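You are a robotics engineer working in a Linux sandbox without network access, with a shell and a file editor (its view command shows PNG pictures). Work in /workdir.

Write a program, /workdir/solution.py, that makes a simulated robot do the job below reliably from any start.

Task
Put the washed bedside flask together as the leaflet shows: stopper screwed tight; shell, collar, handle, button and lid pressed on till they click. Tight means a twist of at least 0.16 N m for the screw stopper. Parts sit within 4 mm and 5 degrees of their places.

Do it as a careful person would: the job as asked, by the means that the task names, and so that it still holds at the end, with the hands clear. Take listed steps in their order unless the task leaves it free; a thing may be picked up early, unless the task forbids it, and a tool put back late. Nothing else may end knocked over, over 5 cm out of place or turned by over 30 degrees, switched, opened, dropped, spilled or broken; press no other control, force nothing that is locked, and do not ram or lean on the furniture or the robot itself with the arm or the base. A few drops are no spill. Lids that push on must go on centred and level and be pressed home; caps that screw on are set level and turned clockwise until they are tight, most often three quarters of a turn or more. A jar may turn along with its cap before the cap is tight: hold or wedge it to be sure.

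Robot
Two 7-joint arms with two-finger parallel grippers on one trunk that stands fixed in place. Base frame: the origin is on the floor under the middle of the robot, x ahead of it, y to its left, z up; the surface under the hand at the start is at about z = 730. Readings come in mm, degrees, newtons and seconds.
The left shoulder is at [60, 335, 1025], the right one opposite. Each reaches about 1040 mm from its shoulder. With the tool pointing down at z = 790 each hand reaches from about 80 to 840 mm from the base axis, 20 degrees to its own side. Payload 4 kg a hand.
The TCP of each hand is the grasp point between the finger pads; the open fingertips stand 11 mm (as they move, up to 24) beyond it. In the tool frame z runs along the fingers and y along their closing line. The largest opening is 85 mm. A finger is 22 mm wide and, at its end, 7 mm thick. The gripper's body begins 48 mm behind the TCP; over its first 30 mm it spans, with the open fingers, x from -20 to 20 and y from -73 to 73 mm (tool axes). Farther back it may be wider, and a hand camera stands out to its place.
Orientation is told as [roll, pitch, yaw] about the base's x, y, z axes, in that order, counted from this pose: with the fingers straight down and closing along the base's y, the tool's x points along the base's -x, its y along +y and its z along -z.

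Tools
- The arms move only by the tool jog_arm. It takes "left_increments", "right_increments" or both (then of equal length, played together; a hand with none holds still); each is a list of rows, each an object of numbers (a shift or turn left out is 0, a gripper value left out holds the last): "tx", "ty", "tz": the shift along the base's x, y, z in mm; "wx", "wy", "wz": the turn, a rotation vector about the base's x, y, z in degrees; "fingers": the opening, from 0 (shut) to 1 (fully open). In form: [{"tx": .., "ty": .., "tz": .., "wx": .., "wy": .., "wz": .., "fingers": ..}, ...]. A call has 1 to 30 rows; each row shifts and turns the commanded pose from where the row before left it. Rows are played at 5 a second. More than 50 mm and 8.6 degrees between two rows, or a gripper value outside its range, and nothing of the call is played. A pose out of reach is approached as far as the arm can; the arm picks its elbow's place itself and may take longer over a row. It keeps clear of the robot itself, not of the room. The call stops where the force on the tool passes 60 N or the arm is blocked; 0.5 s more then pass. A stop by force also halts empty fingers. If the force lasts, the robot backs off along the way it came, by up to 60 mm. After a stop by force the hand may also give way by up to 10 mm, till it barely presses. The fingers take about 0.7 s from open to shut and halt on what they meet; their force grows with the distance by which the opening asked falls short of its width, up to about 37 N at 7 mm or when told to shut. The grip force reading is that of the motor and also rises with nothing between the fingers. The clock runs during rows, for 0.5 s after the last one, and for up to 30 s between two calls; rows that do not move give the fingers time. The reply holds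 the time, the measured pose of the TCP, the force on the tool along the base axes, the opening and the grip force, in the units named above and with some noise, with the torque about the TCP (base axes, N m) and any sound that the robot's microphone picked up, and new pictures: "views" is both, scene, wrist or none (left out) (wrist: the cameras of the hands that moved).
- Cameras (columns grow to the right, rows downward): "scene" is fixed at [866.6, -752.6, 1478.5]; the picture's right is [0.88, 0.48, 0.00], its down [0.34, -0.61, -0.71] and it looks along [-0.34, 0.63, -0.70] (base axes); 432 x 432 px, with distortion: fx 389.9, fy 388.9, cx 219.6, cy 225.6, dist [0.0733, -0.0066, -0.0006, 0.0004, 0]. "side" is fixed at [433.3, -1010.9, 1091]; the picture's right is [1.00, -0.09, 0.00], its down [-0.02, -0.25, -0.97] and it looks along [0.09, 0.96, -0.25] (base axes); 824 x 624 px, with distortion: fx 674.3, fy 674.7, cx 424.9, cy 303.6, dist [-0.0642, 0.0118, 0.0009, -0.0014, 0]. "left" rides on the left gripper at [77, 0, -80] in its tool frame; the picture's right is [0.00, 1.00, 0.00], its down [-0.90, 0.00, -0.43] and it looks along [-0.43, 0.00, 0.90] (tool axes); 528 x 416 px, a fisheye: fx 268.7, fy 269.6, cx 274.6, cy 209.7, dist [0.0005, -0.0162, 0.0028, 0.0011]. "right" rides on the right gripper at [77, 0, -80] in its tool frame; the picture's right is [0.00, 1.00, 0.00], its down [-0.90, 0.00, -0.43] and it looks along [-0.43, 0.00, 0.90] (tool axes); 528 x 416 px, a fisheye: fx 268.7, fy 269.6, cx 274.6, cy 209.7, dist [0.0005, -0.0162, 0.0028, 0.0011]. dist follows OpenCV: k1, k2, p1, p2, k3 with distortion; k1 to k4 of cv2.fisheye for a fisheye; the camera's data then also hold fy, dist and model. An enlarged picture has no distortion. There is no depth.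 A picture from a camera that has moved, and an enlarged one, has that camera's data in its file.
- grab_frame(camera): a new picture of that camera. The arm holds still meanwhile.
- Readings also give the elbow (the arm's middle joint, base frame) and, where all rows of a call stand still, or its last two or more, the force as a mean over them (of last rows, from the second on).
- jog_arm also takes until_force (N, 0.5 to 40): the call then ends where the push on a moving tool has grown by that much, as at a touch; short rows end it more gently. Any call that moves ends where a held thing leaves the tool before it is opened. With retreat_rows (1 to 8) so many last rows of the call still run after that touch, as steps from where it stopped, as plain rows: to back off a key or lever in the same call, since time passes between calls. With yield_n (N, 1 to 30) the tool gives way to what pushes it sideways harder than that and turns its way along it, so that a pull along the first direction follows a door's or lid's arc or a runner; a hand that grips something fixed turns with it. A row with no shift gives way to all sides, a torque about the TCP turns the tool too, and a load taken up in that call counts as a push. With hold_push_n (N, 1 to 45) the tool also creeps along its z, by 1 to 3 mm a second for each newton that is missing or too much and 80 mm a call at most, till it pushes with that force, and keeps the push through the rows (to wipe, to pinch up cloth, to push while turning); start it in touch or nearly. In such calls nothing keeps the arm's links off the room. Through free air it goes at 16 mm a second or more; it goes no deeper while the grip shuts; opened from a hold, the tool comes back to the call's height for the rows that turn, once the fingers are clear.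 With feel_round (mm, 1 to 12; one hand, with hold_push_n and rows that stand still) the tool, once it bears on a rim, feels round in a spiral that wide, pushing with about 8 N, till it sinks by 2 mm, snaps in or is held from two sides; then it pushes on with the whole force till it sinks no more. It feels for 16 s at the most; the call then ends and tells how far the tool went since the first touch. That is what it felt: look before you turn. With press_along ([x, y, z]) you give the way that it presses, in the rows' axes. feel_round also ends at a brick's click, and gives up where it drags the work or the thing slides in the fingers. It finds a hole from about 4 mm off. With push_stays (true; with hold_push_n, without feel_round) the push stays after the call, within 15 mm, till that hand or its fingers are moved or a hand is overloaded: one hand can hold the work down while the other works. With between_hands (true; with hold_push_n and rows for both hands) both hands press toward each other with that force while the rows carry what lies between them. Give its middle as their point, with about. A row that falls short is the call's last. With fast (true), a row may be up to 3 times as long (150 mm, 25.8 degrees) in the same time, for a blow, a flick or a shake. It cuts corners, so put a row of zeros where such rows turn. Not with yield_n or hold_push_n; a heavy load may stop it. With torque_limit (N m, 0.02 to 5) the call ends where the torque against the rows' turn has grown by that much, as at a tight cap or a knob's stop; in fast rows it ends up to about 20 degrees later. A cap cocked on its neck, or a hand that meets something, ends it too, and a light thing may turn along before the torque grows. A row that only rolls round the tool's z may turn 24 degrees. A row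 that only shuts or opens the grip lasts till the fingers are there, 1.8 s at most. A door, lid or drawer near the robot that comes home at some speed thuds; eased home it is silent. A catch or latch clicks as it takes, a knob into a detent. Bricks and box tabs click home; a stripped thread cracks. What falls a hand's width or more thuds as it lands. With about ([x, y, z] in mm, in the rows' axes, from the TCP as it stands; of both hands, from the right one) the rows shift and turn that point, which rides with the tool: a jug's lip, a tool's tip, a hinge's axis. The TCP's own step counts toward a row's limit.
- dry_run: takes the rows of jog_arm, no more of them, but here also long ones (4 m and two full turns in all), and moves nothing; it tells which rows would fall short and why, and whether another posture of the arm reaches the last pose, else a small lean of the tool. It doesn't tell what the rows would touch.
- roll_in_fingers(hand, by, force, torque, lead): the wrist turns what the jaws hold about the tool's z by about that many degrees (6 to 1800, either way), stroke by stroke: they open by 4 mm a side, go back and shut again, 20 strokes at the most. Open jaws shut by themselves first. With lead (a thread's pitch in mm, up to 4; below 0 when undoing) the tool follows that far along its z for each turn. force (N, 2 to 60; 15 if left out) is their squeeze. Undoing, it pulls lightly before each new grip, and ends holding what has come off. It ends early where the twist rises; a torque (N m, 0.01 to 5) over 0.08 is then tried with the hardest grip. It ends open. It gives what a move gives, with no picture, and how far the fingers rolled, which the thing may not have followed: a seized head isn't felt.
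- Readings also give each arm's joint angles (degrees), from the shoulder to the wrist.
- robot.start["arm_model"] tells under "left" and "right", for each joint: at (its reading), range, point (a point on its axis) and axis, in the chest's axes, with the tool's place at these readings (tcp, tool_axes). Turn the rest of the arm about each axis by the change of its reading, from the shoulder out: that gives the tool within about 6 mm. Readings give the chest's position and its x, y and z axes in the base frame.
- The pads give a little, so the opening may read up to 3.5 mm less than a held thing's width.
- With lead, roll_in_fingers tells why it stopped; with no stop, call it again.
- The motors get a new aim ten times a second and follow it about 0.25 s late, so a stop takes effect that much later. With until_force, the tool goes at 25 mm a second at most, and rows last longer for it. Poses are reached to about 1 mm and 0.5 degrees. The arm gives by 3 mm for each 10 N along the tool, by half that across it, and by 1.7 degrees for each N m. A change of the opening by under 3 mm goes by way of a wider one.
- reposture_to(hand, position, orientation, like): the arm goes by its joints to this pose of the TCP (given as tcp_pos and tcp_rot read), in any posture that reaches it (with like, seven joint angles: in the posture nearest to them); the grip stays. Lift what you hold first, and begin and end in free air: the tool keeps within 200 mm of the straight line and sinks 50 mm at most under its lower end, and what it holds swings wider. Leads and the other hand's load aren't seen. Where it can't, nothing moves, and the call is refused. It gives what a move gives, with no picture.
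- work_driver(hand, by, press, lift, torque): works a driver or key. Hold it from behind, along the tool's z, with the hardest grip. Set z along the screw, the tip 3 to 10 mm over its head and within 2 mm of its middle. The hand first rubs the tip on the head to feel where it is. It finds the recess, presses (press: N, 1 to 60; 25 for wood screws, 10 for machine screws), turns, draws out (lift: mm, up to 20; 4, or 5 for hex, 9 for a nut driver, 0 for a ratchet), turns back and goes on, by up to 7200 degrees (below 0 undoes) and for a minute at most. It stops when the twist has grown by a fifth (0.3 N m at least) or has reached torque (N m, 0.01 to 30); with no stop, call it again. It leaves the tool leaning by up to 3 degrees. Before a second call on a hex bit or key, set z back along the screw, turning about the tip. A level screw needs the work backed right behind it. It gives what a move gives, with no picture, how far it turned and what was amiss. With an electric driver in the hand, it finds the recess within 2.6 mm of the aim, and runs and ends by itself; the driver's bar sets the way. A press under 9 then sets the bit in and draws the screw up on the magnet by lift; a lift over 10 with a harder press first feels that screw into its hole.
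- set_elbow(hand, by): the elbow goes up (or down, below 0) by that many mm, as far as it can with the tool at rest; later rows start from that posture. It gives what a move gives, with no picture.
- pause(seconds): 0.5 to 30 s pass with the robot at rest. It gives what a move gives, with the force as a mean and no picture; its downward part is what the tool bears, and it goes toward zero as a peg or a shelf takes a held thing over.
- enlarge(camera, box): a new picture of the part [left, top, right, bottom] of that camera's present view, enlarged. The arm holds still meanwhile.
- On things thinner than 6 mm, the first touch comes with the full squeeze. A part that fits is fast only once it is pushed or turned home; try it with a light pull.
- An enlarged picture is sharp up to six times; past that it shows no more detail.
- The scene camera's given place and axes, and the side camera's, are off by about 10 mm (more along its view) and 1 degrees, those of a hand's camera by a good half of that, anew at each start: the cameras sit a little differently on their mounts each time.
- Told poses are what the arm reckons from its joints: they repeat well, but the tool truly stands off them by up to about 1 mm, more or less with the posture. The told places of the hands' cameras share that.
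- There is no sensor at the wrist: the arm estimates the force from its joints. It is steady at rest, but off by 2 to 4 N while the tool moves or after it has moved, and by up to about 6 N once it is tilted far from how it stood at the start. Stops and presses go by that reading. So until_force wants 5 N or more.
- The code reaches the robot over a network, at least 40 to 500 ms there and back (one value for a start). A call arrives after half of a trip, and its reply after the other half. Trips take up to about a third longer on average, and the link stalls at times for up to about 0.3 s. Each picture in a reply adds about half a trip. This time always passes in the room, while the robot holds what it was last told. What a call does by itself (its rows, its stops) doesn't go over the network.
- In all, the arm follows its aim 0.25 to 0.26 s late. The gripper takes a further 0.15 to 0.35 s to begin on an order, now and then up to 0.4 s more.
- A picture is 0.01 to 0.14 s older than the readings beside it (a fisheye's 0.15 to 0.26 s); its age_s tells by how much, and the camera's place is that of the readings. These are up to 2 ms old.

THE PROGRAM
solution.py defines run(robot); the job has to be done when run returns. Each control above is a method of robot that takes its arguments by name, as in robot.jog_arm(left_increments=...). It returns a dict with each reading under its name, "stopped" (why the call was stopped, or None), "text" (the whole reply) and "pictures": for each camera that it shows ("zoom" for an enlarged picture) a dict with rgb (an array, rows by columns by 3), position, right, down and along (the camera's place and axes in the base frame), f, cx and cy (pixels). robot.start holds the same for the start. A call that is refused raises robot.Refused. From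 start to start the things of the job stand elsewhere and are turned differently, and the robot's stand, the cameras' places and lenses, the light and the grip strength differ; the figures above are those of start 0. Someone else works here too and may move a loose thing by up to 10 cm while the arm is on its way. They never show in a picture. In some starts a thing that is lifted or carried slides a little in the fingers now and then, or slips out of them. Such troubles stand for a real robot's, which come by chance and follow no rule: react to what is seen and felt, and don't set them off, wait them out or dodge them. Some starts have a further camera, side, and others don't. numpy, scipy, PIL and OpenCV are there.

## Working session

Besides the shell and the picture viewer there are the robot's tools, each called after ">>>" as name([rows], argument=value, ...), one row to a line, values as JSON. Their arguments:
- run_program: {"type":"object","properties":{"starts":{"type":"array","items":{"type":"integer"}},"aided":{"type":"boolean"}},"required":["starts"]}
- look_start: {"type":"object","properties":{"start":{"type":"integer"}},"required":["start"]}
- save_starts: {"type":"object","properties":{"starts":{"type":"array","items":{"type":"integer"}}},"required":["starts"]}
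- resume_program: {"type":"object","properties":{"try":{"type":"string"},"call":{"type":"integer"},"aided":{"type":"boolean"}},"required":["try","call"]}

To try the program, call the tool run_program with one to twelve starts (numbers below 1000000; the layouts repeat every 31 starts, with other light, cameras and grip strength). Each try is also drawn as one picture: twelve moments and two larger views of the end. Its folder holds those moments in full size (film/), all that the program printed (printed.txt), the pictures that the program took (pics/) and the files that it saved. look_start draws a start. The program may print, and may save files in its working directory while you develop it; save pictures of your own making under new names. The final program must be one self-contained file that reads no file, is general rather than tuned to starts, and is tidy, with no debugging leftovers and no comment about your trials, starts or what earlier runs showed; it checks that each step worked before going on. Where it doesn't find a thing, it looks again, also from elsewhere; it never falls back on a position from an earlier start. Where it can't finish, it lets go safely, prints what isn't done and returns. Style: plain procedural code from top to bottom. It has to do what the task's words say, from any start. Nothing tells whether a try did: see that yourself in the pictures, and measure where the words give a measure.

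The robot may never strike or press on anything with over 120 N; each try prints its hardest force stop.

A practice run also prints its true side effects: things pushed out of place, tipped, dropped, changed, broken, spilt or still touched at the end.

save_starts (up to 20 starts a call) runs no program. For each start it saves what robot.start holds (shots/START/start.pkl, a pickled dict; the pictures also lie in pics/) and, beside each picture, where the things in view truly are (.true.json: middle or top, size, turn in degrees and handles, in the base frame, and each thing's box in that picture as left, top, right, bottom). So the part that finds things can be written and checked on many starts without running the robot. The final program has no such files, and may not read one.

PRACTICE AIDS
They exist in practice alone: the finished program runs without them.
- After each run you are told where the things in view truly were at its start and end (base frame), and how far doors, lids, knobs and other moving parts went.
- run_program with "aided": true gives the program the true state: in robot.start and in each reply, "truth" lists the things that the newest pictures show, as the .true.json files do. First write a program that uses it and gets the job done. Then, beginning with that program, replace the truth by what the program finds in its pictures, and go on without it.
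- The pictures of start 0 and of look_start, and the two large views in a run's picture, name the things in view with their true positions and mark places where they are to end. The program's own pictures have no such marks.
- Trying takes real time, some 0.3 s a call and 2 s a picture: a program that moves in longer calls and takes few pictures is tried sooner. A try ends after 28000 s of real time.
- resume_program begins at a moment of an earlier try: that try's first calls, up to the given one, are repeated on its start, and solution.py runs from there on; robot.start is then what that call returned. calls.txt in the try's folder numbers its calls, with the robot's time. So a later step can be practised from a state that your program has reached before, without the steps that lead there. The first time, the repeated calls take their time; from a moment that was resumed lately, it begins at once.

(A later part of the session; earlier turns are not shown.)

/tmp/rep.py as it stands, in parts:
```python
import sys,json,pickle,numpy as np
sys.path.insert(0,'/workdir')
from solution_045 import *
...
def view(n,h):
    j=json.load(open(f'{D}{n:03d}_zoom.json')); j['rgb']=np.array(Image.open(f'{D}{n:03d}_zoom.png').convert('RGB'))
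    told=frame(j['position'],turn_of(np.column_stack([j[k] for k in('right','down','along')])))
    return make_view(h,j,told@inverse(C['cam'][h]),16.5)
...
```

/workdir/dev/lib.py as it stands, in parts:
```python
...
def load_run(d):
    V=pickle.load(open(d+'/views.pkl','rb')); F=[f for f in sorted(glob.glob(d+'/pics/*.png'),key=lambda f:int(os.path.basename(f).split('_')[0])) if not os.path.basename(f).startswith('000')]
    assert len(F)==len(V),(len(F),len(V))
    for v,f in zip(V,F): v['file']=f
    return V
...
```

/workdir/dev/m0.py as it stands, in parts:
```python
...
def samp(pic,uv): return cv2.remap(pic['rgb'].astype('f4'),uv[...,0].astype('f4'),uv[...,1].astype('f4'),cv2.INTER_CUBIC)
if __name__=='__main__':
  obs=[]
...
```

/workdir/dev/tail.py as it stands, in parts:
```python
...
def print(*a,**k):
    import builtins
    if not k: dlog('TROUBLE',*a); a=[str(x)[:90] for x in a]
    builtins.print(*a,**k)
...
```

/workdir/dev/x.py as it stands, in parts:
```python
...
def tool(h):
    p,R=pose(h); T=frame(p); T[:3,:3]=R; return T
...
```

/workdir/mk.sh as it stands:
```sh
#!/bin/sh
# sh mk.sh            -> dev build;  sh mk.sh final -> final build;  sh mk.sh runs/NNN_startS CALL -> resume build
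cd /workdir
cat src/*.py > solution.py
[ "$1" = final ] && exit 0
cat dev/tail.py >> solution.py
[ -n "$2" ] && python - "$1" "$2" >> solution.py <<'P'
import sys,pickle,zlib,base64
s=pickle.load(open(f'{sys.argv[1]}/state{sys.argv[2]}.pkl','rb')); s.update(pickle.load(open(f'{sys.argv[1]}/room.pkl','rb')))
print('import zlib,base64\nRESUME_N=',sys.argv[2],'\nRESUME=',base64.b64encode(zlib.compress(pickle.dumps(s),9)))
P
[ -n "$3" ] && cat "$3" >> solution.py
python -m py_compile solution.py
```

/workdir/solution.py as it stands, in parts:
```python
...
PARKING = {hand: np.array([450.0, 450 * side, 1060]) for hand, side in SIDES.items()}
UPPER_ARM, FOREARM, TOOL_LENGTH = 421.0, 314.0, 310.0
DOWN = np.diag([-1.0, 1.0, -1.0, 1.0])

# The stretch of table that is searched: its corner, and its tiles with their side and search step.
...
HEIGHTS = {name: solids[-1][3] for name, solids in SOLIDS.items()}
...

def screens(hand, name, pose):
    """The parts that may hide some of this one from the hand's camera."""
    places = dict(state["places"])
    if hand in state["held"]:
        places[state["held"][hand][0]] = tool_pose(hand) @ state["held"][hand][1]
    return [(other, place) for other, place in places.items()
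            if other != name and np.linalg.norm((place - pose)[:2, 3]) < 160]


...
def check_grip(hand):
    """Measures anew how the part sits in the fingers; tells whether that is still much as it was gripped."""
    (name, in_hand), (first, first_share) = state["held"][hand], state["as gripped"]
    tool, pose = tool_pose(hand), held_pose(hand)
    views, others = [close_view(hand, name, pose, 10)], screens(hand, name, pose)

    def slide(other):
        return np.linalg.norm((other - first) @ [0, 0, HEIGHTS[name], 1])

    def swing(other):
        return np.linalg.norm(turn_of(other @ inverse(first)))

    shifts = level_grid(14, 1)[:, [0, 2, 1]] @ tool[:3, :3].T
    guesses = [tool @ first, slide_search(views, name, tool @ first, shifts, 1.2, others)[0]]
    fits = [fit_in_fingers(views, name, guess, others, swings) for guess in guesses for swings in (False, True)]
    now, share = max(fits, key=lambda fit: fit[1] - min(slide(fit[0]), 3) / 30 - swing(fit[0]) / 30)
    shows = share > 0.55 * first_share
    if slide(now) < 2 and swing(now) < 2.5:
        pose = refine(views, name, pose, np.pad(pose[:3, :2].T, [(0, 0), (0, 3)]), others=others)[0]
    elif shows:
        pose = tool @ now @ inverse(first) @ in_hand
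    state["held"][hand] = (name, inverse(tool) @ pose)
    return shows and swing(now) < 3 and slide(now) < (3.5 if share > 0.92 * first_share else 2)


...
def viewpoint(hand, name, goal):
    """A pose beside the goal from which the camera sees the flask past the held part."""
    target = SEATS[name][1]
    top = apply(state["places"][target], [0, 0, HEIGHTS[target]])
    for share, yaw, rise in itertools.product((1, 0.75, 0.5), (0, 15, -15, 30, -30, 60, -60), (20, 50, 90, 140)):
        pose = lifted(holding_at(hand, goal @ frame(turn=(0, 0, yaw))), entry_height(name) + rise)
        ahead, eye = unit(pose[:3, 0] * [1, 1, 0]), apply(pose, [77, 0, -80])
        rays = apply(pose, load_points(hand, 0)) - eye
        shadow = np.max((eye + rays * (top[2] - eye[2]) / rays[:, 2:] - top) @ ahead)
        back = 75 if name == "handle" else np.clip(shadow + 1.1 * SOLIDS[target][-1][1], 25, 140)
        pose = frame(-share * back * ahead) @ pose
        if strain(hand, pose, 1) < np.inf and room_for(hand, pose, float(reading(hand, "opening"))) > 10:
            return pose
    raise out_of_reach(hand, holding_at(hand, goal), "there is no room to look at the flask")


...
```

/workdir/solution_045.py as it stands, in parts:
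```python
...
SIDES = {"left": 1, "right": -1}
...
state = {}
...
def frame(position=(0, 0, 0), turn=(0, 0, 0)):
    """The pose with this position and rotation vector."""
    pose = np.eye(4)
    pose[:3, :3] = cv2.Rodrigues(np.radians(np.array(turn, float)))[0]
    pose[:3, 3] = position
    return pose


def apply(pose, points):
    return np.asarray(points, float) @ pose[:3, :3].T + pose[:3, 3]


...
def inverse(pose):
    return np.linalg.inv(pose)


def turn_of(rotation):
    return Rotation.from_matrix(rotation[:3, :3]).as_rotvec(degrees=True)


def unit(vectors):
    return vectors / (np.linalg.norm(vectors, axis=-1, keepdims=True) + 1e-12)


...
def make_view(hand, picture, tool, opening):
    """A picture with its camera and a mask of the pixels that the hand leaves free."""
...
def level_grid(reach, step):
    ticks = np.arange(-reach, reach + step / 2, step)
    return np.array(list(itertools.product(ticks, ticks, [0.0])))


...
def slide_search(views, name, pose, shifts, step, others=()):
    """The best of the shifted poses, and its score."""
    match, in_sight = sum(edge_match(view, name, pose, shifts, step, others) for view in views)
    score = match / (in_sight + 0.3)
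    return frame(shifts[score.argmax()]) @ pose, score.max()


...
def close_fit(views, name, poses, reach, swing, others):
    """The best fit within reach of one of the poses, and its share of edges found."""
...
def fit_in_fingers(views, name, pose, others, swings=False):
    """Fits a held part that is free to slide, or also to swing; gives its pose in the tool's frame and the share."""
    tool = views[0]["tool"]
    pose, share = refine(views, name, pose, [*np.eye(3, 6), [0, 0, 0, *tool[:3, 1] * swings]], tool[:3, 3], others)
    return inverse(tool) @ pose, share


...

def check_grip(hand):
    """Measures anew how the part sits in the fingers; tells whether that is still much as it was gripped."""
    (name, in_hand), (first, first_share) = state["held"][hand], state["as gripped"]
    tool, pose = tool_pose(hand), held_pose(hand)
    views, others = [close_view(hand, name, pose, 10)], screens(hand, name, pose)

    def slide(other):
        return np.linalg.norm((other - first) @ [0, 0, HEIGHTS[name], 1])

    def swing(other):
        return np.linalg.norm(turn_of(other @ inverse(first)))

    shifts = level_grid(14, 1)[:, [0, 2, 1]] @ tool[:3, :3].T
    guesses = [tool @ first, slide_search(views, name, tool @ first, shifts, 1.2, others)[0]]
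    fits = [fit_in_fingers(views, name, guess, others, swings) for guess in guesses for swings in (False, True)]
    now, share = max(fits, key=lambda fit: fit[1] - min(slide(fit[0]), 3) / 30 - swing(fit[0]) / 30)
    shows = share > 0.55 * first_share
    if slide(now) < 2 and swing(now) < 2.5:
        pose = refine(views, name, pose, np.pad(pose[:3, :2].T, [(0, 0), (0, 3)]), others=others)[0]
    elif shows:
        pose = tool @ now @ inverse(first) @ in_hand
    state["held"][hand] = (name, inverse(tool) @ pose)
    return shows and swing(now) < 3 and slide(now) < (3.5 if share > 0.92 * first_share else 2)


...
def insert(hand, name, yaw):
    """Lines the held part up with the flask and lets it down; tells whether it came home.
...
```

```bash
cd /workdir; nproc; cat > /tmp/rep2.py <<'P'
exec(open('/tmp/rep.py').read().split('for h in SIDES')[0])
h='right'
for a,bs in [(260,[263]),(274,[278,280]),(291,[295,297]),(308,[312,315]),(326,[330,332]),(343,[347,349]),(360,[364,366]),(377,[381,383]),(394,[397,400]),(411,[414,416]),(428,[431,433])][1:]:
    v=view(a,h); t=v['tool']
    best=max((close_fit([v],'handle',[frame([*(t[:2,3]+d*unit(t[:2,0])),730],(0,0,46))],8,0,[]) for d in (-12,0,12)),key=lambda f:f[1])
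    first,fs=fit_in_fingers([v],'handle',best[0],[])
    for b in bs:
        w=view(b,h); tool=w['tool']; views=[w]
        top=apply(first,[0,0,116.5]); ray=unit(top-[77,0,-80])
        out=[]
        for s in (False,True):
            p,sh=fit_in_fingers(views,'handle',tool@first,[],s); d=apply(p,[0,0,116.5])-top
            out.append(f'share {sh/fs:.2f} along {d@ray:5.1f} across {np.linalg.norm(d-(d@ray)*ray):.1f}')
        print(a,b,*out,sep=' | ')
P
python /tmp/rep2.py
cat > /tmp/all.py <<'P'
import sys,json,pickle,glob,os,numpy as np
os.environ['OMP_NUM_THREADS']='1'
sys.path.insert(0,'/workdir')
from solution_045 import *
from PIL import Image
from multiprocessing import Pool
cv2.setNumThreads(1)
def job(d):
    out=[]
    try:
        V=[v for v in pickle.load(open(d+'/views.pkl','rb')) if v['name']]
        files={}
        for f in glob.glob(d+'/pics/*_zoom.json'):
            j=json.load(open(f)); files[(tuple(np.round(j['position'],1)),round(j['f'],1),round(j['cx'],1))]=f[:-4]+'png'
        def mk(v):
            L=v['lens']; f=files[(tuple(np.round(L['position'],1)),round(L['f'],1),round(L['cx'],1))]
            state.update(mount=v['mount'],places=v['places'],held=v['held'],built=[])
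            return make_view(v['hand'],{**L,'rgb':np.array(Image.open(f).convert('RGB'))},v['tool'],v['opening'])
        g=None
        for i,v in enumerate(V):
            if v['name']!='handle' or 'by' not in v: continue
            if 'check_grip' in v['by']:
                if g is None: continue
                ih=v['held'][v['hand']][1]
                if 'first' not in g:
                    g['first']=fit_in_fingers([mk(g)],'handle',g['tool']@ih,[])
                first,fs=g['first']; w=mk(v); tool=v['tool']; views=[w]
                shifts=level_grid(14,1)[:,[0,2,1]]@tool[:3,:3].T
                gs=[tool@first,slide_search(views,'handle',tool@first,shifts,1.2,[])[0]]
                top=apply(first,[0,0,116.5]); ray=unit(top-[77,0,-80]); r=[]
                for p,s in [fit_in_fingers(views,'handle',q,[],s) for q in gs for s in (False,True)]:
                    e=apply(p,[0,0,116.5])-top
                    r.append((s,e@ray,np.linalg.norm(e-(e@ray)*ray),np.linalg.norm(turn_of(p@inverse(first)))))
                out.append((d,v['n'],v['by'][0],fs,r))
            elif 'sight' not in v['by'] and 'take' in v['by']: g=v
    except Exception as e: print(d,repr(e)[:80])
    return out
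if __name__=='__main__':
    ds=sorted(os.path.dirname(f) for f in glob.glob('runs/*/views.pkl'))[-80:]
    with Pool(os.cpu_count()) as p: R=sum(p.map(job,ds,1),[])
    pickle.dump(R,open('/tmp/grips.pkl','wb'))
    for d,n,by,fs,r in R:
        s,al,ac,sw=max(r,key=lambda f:f[0]-min(np.hypot(f[1],f[2]),3)/30-f[3]/30)
        if np.hypot(al,ac)>1.5 or s/fs<0.8: print(d[5:],n,by,f'{fs:.2f} rel {s/fs:.2f} along {al:5.1f} across {ac:4.1f} swing {sw:.1f}')
    print(len(R))
P
timeout 200 python /tmp/all.py
```

```text
2
274 | 278 | share 1.02 along  -3.3 across 0.3 | share 1.06 along  -3.6 across 0.3
274 | 280 | share 1.04 along  -2.0 across 0.1 | share 1.10 along  -1.1 across 0.3
291 | 295 | share 1.07 along  -3.5 across 0.4 | share 1.07 along  -3.6 across 0.4
291 | 297 | share 1.15 along  -0.0 across 0.1 | share 1.27 along  -1.4 across 0.4
308 | 312 | share 0.89 along  -3.1 across 0.4 | share 0.94 along  -3.4 across 0.3
308 | 315 | share 0.98 along  -1.8 across 0.1 | share 1.03 along  -1.0 across 0.3
326 | 330 | share 0.98 along  -3.3 across 0.4 | share 0.98 along  -3.6 across 0.4
326 | 332 | share 0.74 along   3.4 across 0.7 | share 0.76 along   3.4 across 0.7
343 | 347 | share 0.92 along  -3.5 across 0.4 | share 0.93 along  -3.7 across 0.4
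343 | 349 | share 1.00 along  -2.1 across 0.1 | share 1.06 along  -1.5 across 0.3
360 | 364 | share 1.05 along  -3.4 across 0.3 | share 1.04 along  -3.7 across 0.3
360 | 366 | share 0.99 along   0.1 across 0.0 | share 1.09 along  -1.2 across 0.4
377 | 381 | share 1.09 along  -3.4 across 0.3 | share 1.11 along  -3.6 across 0.3
377 | 383 | share 1.04 along  -2.1 across 0.2 | share 1.13 along  -1.2 across 0.4
394 | 397 | share 1.00 along  -2.4 across 0.4 | share 1.04 along  -2.7 across 0.3
394 | 400 | share 0.65 along   5.8 across 1.7 | share 0.71 along   7.3 across 1.9
411 | 414 | share 0.81 along  -3.0 across 0.9 | share 0.93 along  -4.8 across 0.4
411 | 416 | share 0.64 along   6.5 across 1.1 | share 0.69 along   6.3 across 1.1
428 | 431 | share 0.76 along  -1.4 across 1.4 | share 0.85 along  -3.4 across 0.8
428 | 433 | share 0.67 along   6.8 across 1.5 | share 0.71 along   4.4 across 2.0
029_start7 101 assemble 0.81 rel 0.71 along  -0.8 across  0.9 swing 0.0
030_start0 244 <genexpr> 0.75 rel 0.84 along   6.0 across  0.7 swing 0.0
030_start0 248 empty_hands 0.75 rel 0.91 along   2.8 across  0.6 swing 0.0
030_start25 170 <genexpr> 0.70 rel 0.93 along  -3.7 across  0.2 swing 0.0
030_start26 167 fit 0.61 rel 1.30 along  -2.0 across  5.1 swing 0.0
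030_start28 188 <genexpr> 0.64 rel 0.82 along  -2.3 across  0.9 swing 0.0
030_start30 264 empty_hands 0.62 rel 1.13 along   1.6 across  2.9 swing 1.4
030_start4 189 <genexpr> 0.74 rel 1.09 along   4.5 across  1.7 swing 1.9
030_start4 191 empty_hands 0.74 rel 1.07 along   4.4 across  1.7 swing 2.0
030_start4 203 <genexpr> 0.75 rel 1.11 along   0.9 across  1.3 swing 0.3
031_start0 177 <genexpr> 0.74 rel 0.91 along   2.9 across  1.0 swing 0.0
031_start1 163 <genexpr> 0.73 rel 1.10 along  -1.7 across  0.5 swing 0.0
031_start4 179 <genexpr> 0.68 rel 1.12 along  -2.2 across  0.6 swing 0.0
032_start19 163 assemble 0.57 rel 1.30 along  -0.5 across  1.6 swing 1.2
032_start9 263 assemble 0.82 rel 0.78 along  -1.8 across  0.7 swing 0.0
033_start51 215 fit 0.75 rel 0.99 along   1.7 across  0.6 swing 0.0
033_start51 253 fit 0.73 rel 1.10 along   4.6 across  1.6 swing 0.7
033_start51 265 fit 0.81 rel 0.95 along   4.0 across  0.9 swing 0.6
033_start51 277 fit 0.78 rel 0.93 along   0.8 across  1.7 swing 0.0
033_start51 289 fit 0.69 rel 1.18 along   4.8 across  1.3 swing 0.7
033_start51 314 fit 0.76 rel 0.89 along   1.3 across  0.7 swing 0.0
033_start51 338 fit 0.77 rel 1.05 along   5.3 across  1.4 swing 0.8
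033_start51 350 fit 0.73 rel 1.09 along   0.8 across  2.0 swing 0.7
033_start51 363 fit 0.64 rel 1.12 along   4.8 across  1.6 swing 0.8
033_start51 375 fit 0.79 rel 0.93 along   1.6 across  0.7 swing 0.0
033_start51 388 fit 0.71 rel 1.14 along   5.1 across  1.7 swing 0.8
033_start51 400 fit 0.66 rel 1.22 along   4.6 across  1.8 swing 0.8
033_start51 412 fit 0.79 rel 1.00 along   3.4 across  1.2 swing 0.5
033_start51 424 fit 0.73 rel 1.11 along   5.1 across  1.4 swing 0.8
033_start51 436 fit 0.79 rel 1.00 along   3.8 across  1.1 swing 0.6
033_start51 448 fit 0.80 rel 0.91 along   1.6 across  0.3 swing 0.0
033_start51 461 fit 0.78 rel 1.01 along   3.7 across  1.2 swing 0.5
033_start51 473 fit 0.76 rel 1.05 along   3.2 across  0.8 swing 0.5
033_start51 498 fit 0.77 rel 0.95 along   2.0 across  0.5 swing 0.0
033_start51 524 fit 0.72 rel 1.13 along   5.1 across  1.7 swing 0.8
033_start51 562 fit 0.79 rel 1.00 along   3.6 across  1.4 swing 0.6
033_start51 574 fit 0.60 rel 1.35 along   4.3 across  1.7 swing 0.8
033_start51 586 fit 0.74 rel 1.00 along   1.6 across  0.3 swing 0.0
033_start51 611 fit 0.73 rel 1.01 along   2.0 across  0.7 swing 0.0
033_start51 623 fit 0.75 rel 0.99 along   1.6 across  0.8 swing 0.0
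033_start51 1069 fit 0.69 rel 0.83 along   7.6 across  5.1 swing 0.6
033_start51 1096 fit 0.60 rel 0.94 along   3.2 across  2.5 swing 0.4
033_start51 1279 fit 0.50 rel 1.15 along   7.7 across  4.6 swing 0.4
033_start51 1594 fit 0.55 rel 1.07 along   1.6 across  0.2 swing 0.5
033_start51 1685 fit 0.61 rel 0.70 along  -0.5 across  0.7 swing 0.0
033_start51 2066 fit 0.68 rel 0.82 along   2.7 across  1.4 swing 0.4
033_start51 2119 fit 0.66 rel 0.87 along   3.2 across  1.2 swing 0.5
033_start51 2289 fit 0.60 rel 0.95 along   4.4 across  4.6 swing 0.0
033_start51 2302 fit 0.61 rel 0.92 along   3.5 across  1.7 swing 0.5
033_start51 2657 fit 0.71 rel 0.82 along   5.7 across  3.6 swing 0.7
033_start51 3012 fit 0.58 rel 0.95 along   2.9 across  1.1 swing 0.6
033_start51 3209 fit 0.69 rel 0.80 along   1.7 across  1.4 swing 0.0
033_start51 3248 fit 0.68 rel 0.81 along   3.5 across  2.4 swing 0.5
033_start51 3629 fit 0.67 rel 0.78 along   1.1 across  1.5 swing 0.0
033_start51 3682 fit 0.57 rel 0.97 along   1.4 across  1.4 swing 0.0
033_start51 3892 fit 0.65 rel 0.85 along   8.3 across  5.2 swing 0.6
033_start51 3932 fit 0.69 rel 0.85 along   2.6 across  1.1 swing 0.5
034_start62 192 <genexpr> 0.74 rel 0.99 along   2.7 across  0.8 swing 0.0
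034_start82 201 <genexpr> 0.78 rel 0.47 along  -4.4 across 18.9 swing 0.0
034_start82 205 empty_hands 0.78 rel 0.64 along  -3.8 across 16.8 swing 0.0
034_start82 258 fit 0.69 rel 1.16 along   0.1 across  2.1 swing 2.3
034_start86 173 fit 0.69 rel 0.79 along   1.9 across  2.5 swing 1.0
034_start86 187 <genexpr> 0.73 rel 1.08 along  -1.7 across  0.3 swing 0.0
034_start92 178 <genexpr> 0.80 rel 0.97 along  -1.7 across  0.5 swing 0.1
035_start100 195 <genexpr> 0.72 rel 1.07 along   5.6 across  5.0 swing 1.6
035_start100 197 empty_hands 0.72 rel 0.83 along   9.5 across  3.8 swing 0.0
036_start95 173 fit 0.62 rel 1.19 along  20.1 across  2.0 swing 0.0
036_start95 210 fit 0.63 rel 1.06 along   3.1 across  0.6 swing 0.9
040_start120 164 <genexpr> 0.76 rel 0.88 along   2.6 across  0.7 swing 0.0
040_start120 178 <genexpr> 0.74 rel 0.90 along   2.0 across  0.5 swing 0.0
040_start120 194 <genexpr> 0.76 rel 0.95 along   4.5 across  0.6 swing 0.0
040_start120 196 empty_hands 0.76 rel 0.95 along   4.1 across  0.5 swing 0.0
040_start120 208 <genexpr> 0.75 rel 0.92 along   9.6 across  1.2 swing 0.0
040_start120 210 empty_hands 0.75 rel 1.03 along   6.8 across  0.4 swing 0.0
040_start120 250 install 0.60 rel 1.17 along   3.1 across  2.1 swing 0.6
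040_start121 173 <genexpr> 0.66 rel 0.98 along  -2.8 across  1.2 swing 0.1
040_start123 196 <genexpr> 0.78 rel 1.04 along   2.2 across  2.2 swing 0.7
404
```

```bash
cd /workdir; python - <<'P'
import glob
def sub(old,new):
    hits=[f for f in glob.glob('src/*.py') if old in open(f).read()]
    assert len(hits)==1,(old,hits)
    s=open(hits[0]).read(); assert s.count(old)==1; open(hits[0],'w').write(s.replace(old,new))
sub('''UPPER_ARM, FOREARM, TOOL_LENGTH = 421.0, 314.0, 310.0
''','''UPPER_ARM, FOREARM, TOOL_LENGTH = 421.0, 314.0, 310.0
HAND_CAMERA = [77, 0, -80]  # in the tool's frame
''')
sub('apply(pose, [77, 0, -80])','apply(pose, HAND_CAMERA)')
sub('''tells whether that is still much as it was gripped."""
''','''tells whether that is still much as it was gripped.

    The narrow handle's distance from the camera shows poorly, so its shift along the line of sight counts less."""
''')
sub('''screens(hand, name, pose)

    def slide(other):
        return np.linalg.norm((other - first) @ [0, 0, HEIGHTS[name], 1])
''','''screens(hand, name, pose)
    top, discount = [0, 0, HEIGHTS[name]], 0.6 * (name == "handle")
    ray = unit(apply(first, top) - HAND_CAMERA)

    def slide(other):
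        shift = apply(other, top) - apply(first, top)
        return np.linalg.norm(shift - discount * (shift @ ray) * ray)
''')
P
sh mk.sh final; python -m py_compile solution.py; diff solution_045.py solution.py; sed -n 156,160p solution.py
```

```text
22a23
> HAND_CAMERA = [77, 0, -80]  # in the tool's frame
1608c1609,1611
<     """Measures anew how the part sits in the fingers; tells whether that is still much as it was gripped."""
---
>     """Measures anew how the part sits in the fingers; tells whether that is still much as it was gripped.
> 
>     The narrow handle's distance from the camera shows poorly, so its shift along the line of sight counts less."""
1611a1615,1616
>     top, discount = [0, 0, HEIGHTS[name]], 0.6 * (name == "handle")
>     ray = unit(apply(first, top) - HAND_CAMERA)
1614c1619,1620
<         return np.linalg.norm((other - first) @ [0, 0, HEIGHTS[name], 1])
---
>         shift = apply(other, top) - apply(first, top)
>         return np.linalg.norm(shift - discount * (shift @ ray) * ray)
1664c1670
<         ahead, eye = unit(pose[:3, 0] * [1, 1, 0]), apply(pose, [77, 0, -80])
---
>         ahead, eye = unit(pose[:3, 0] * [1, 1, 0]), apply(pose, HAND_CAMERA)
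def apply(pose, points):
    return np.asarray(points, float) @ pose[:3, :3].T + pose[:3, 3]


def lifted(pose, height):
```

>>> run_program(starts=[176,207])

```text
start 176: the program ran to its end; ended at 702 s after 306 calls; force stops 0; side effects: none; picture: runs/049_start176/film.png
truly, at the start (base frame, mm): flask foot middle [541.0, -61.0, 741.0], turned 99.0 degrees; rubber cushion middle [662.0, -286.0, 742.0], turned -67.0 degrees; glass liner middle [599.0, 88.0, 811.0], turned -118.0 degrees; cork spacer middle [676.0, 26.0, 740.0], turned -152.0 degrees; neck seal middle [385.0, -49.0, 737.0], turned 19.0 degrees; tea strainer middle [492.0, 83.0, 764.0], turned -61.0 degrees; steel shell middle [473.0, 194.0, 805.0], turned 75.0 degrees; spout collar middle [818.0, -57.0, 762.0], turned 138.0 degrees; flask handle middle [673.0, -92.0, 788.0], turned 47.0 degrees; screw stopper middle [587.0, -216.0, 747.0], turned -32.0 degrees; pour button middle [672.0, -166.0, 741.0], turned -34.0 degrees; steel lid middle [748.0, -250.0, 753.0], turned 112.0 degrees; leaflet middle [806.0, 227.0, 863.0], turned -50.0 degrees
truly, at the end (base frame, mm): flask foot middle [544.0, -61.0, 741.0], turned 99.0 degrees; rubber cushion middle [544.0, -60.0, 754.0], turned -50.0 degrees; glass liner middle [543.0, -61.0, 847.0], turned -178.0 degrees; cork spacer middle [543.0, -61.0, 897.0], turned -166.0 degrees; neck seal middle [543.0, -61.0, 925.0], turned 40.0 degrees; tea strainer middle [543.0, -61.0, 922.0], turned -75.0 degrees; steel shell middle [544.0, -61.0, 817.0], turned 63.0 degrees; spout collar middle [542.0, -64.0, 914.0], turned -120.0 degrees; flask handle middle [513.0, -116.0, 865.0], turned -119.0 degrees; screw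 stopper middle [544.0, -61.0, 955.0], turned 163.0 degrees; pour button middle [544.0, -61.0, 973.0], turned -19.0 degrees; steel lid middle [544.0, -60.0, 971.0], turned 142.0 degrees; door lever middle [609.0, 695.0, 1021.0], turned to -0.0 degrees (shut 0.0, open 40.0); room light switch rocker middle [838.0, 414.0, 1243.0], turned to 7.0 degrees (shut -7.0, open 7.0)
truly, parts that move: room light switch rocker turns from -7 (shut) to 7 (open) degrees: 7 at the start, 7 to 7 on the way, 7 at the end; door lever turns from 0 (shut) to 40 (open) degrees: -0 at the start, -0 to -0 on the way, -0 at the end
cushion: it is not where it was
The flask is put together.

start 207: the program ran to its end; ended at 626 s after 322 calls; force stops 0; side effects: none; picture: runs/049_start207/film.png
truly, at the start (base frame, mm): flask foot middle [541.0, -61.0, 741.0], turned 99.0 degrees; rubber cushion middle [662.0, -286.0, 742.0], turned -67.0 degrees; glass liner middle [599.0, 88.0, 811.0], turned -118.0 degrees; cork spacer middle [676.0, 26.0, 740.0], turned -152.0 degrees; neck seal middle [385.0, -49.0, 737.0], turned 19.0 degrees; tea strainer middle [492.0, 83.0, 764.0], turned -61.0 degrees; steel shell middle [473.0, 194.0, 805.0], turned 75.0 degrees; spout collar middle [818.0, -57.0, 762.0], turned 138.0 degrees; flask handle middle [673.0, -92.0, 788.0], turned 47.0 degrees; screw stopper middle [587.0, -216.0, 747.0], turned -32.0 degrees; pour button middle [672.0, -166.0, 741.0], turned -34.0 degrees; steel lid middle [748.0, -250.0, 753.0], turned 112.0 degrees; leaflet middle [806.0, 227.0, 863.0], turned -50.0 degrees
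truly, at the end (base frame, mm): flask foot middle [541.0, -62.0, 741.0], turned 97.0 degrees; rubber cushion middle [541.0, -62.0, 754.0], turned -38.0 degrees; glass liner middle [541.0, -62.0, 847.0], turned -180.0 degrees; cork spacer middle [541.0, -62.0, 897.0], turned -168.0 degrees; neck seal middle [541.0, -62.0, 925.0], turned 33.0 degrees; tea strainer middle [541.0, -62.0, 922.0], turned -77.0 degrees; steel shell middle [541.0, -62.0, 817.0], turned 59.0 degrees; spout collar middle [540.0, -65.0, 914.0], turned -106.0 degrees; flask handle middle [524.0, -122.0, 865.0], turned -107.0 degrees; screw stopper middle [541.0, -62.0, 955.0], turned 162.0 degrees; pour button middle [541.0, -62.0, 973.0], turned -20.0 degrees; steel lid middle [541.0, -62.0, 970.0], turned 142.0 degrees; door lever middle [609.0, 695.0, 1021.0], turned to -0.0 degrees (shut 0.0, open 40.0)
truly, parts that move: door lever turns from 0 (shut) to 40 (open) degrees: -0 at the start, -0 to -0 on the way, -0 at the end
The flask is put together.
```

```bash
cd /workdir; cp solution.py solution_049.py; for d in runs/045* runs/046* runs/047* runs/049*; do echo $d $(stat -c %y $d/solution.py $d/pics/000_left.png $d/film.png | cut -c12-19); done; uptime; ps aux --sort=-%cpu | head -5
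```

```text
runs/045_start181 10:16:19 00:00:00 00:00:00
runs/045_start182 10:16:22 00:00:00 00:00:00
runs/045_start183 10:17:20 00:00:00 00:00:00
runs/045_start184 10:17:20 00:00:00 00:00:00
runs/045_start185 10:16:47 00:00:00 00:00:00
runs/045_start186 10:16:21 00:00:00 00:00:00
runs/045_start187 10:16:50 00:00:00 00:00:00
runs/045_start188 10:16:47 00:00:00 00:00:00
runs/045_start189 10:16:23 00:00:00 00:00:00
runs/045_start190 10:16:49 00:00:00 00:00:00
runs/046_start160 10:52:16 00:00:00 00:00:00
runs/046_start161 10:51:50 00:00:00 00:00:00
runs/046_start162 10:52:16 00:00:00 00:00:00
runs/046_start163 10:51:22 00:00:00 00:00:00
runs/046_start164 10:51:25 00:00:00 00:00:00
runs/046_start165 10:51:25 00:00:00 00:00:00
runs/046_start166 10:52:13 00:00:00 00:00:00
runs/046_start167 10:51:52 00:00:00 00:00:00
runs/046_start168 10:51:51 00:00:00 00:00:00
runs/046_start169 10:51:26 00:00:00 00:00:00
runs/046_start206 10:51:49 00:00:00 00:00:00
runs/047_start170 11:24:00 00:00:00 00:00:00
runs/047_start171 11:24:00 00:00:00 00:00:00
runs/047_start172 11:24:32 00:00:00 00:00:00
runs/047_start173 11:25:00 00:00:00 00:00:00
runs/047_start174 11:24:29 00:00:00 00:00:00
runs/047_start176 11:25:01 00:00:00 00:00:00
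runs/047_start177 11:24:00 00:00:00 00:00:00
runs/047_start178 11:24:30 00:00:00 00:00:00
runs/047_start179 11:24:31 00:00:00 00:00:00
runs/047_start180 11:24:01 00:00:00 00:00:00
runs/049_start176 12:12:42 00:00:00 00:00:00
runs/049_start207 12:12:43 00:00:00 00:00:00
 12:33:43 up 22:31,  0 users,  load average: 0.03, 0.12, 0.62
USER       PID %CPU %MEM    VSZ   RSS TTY      STAT START   TIME COMMAND
agent    15297  8.3  0.0   5792  3088 ?        S    12:33   0:00 bash /dev/fd/3
root      6758  0.7  0.0      0     0 ?        I    Dec23   6:53 [kdamond.0]
root         1  0.4  0.3  68832 15560 ?        S<Ll Dec23   6:43 /process_api --firecracker-init --addr 0.0.0.0:2024 --max-ws-buffer-size 32768 --block-local-connections --log-vsock-port 5002 --control-vsock-port 5001 --listen-vsock-port 2024 --tcp-readiness-only --auth-required
```

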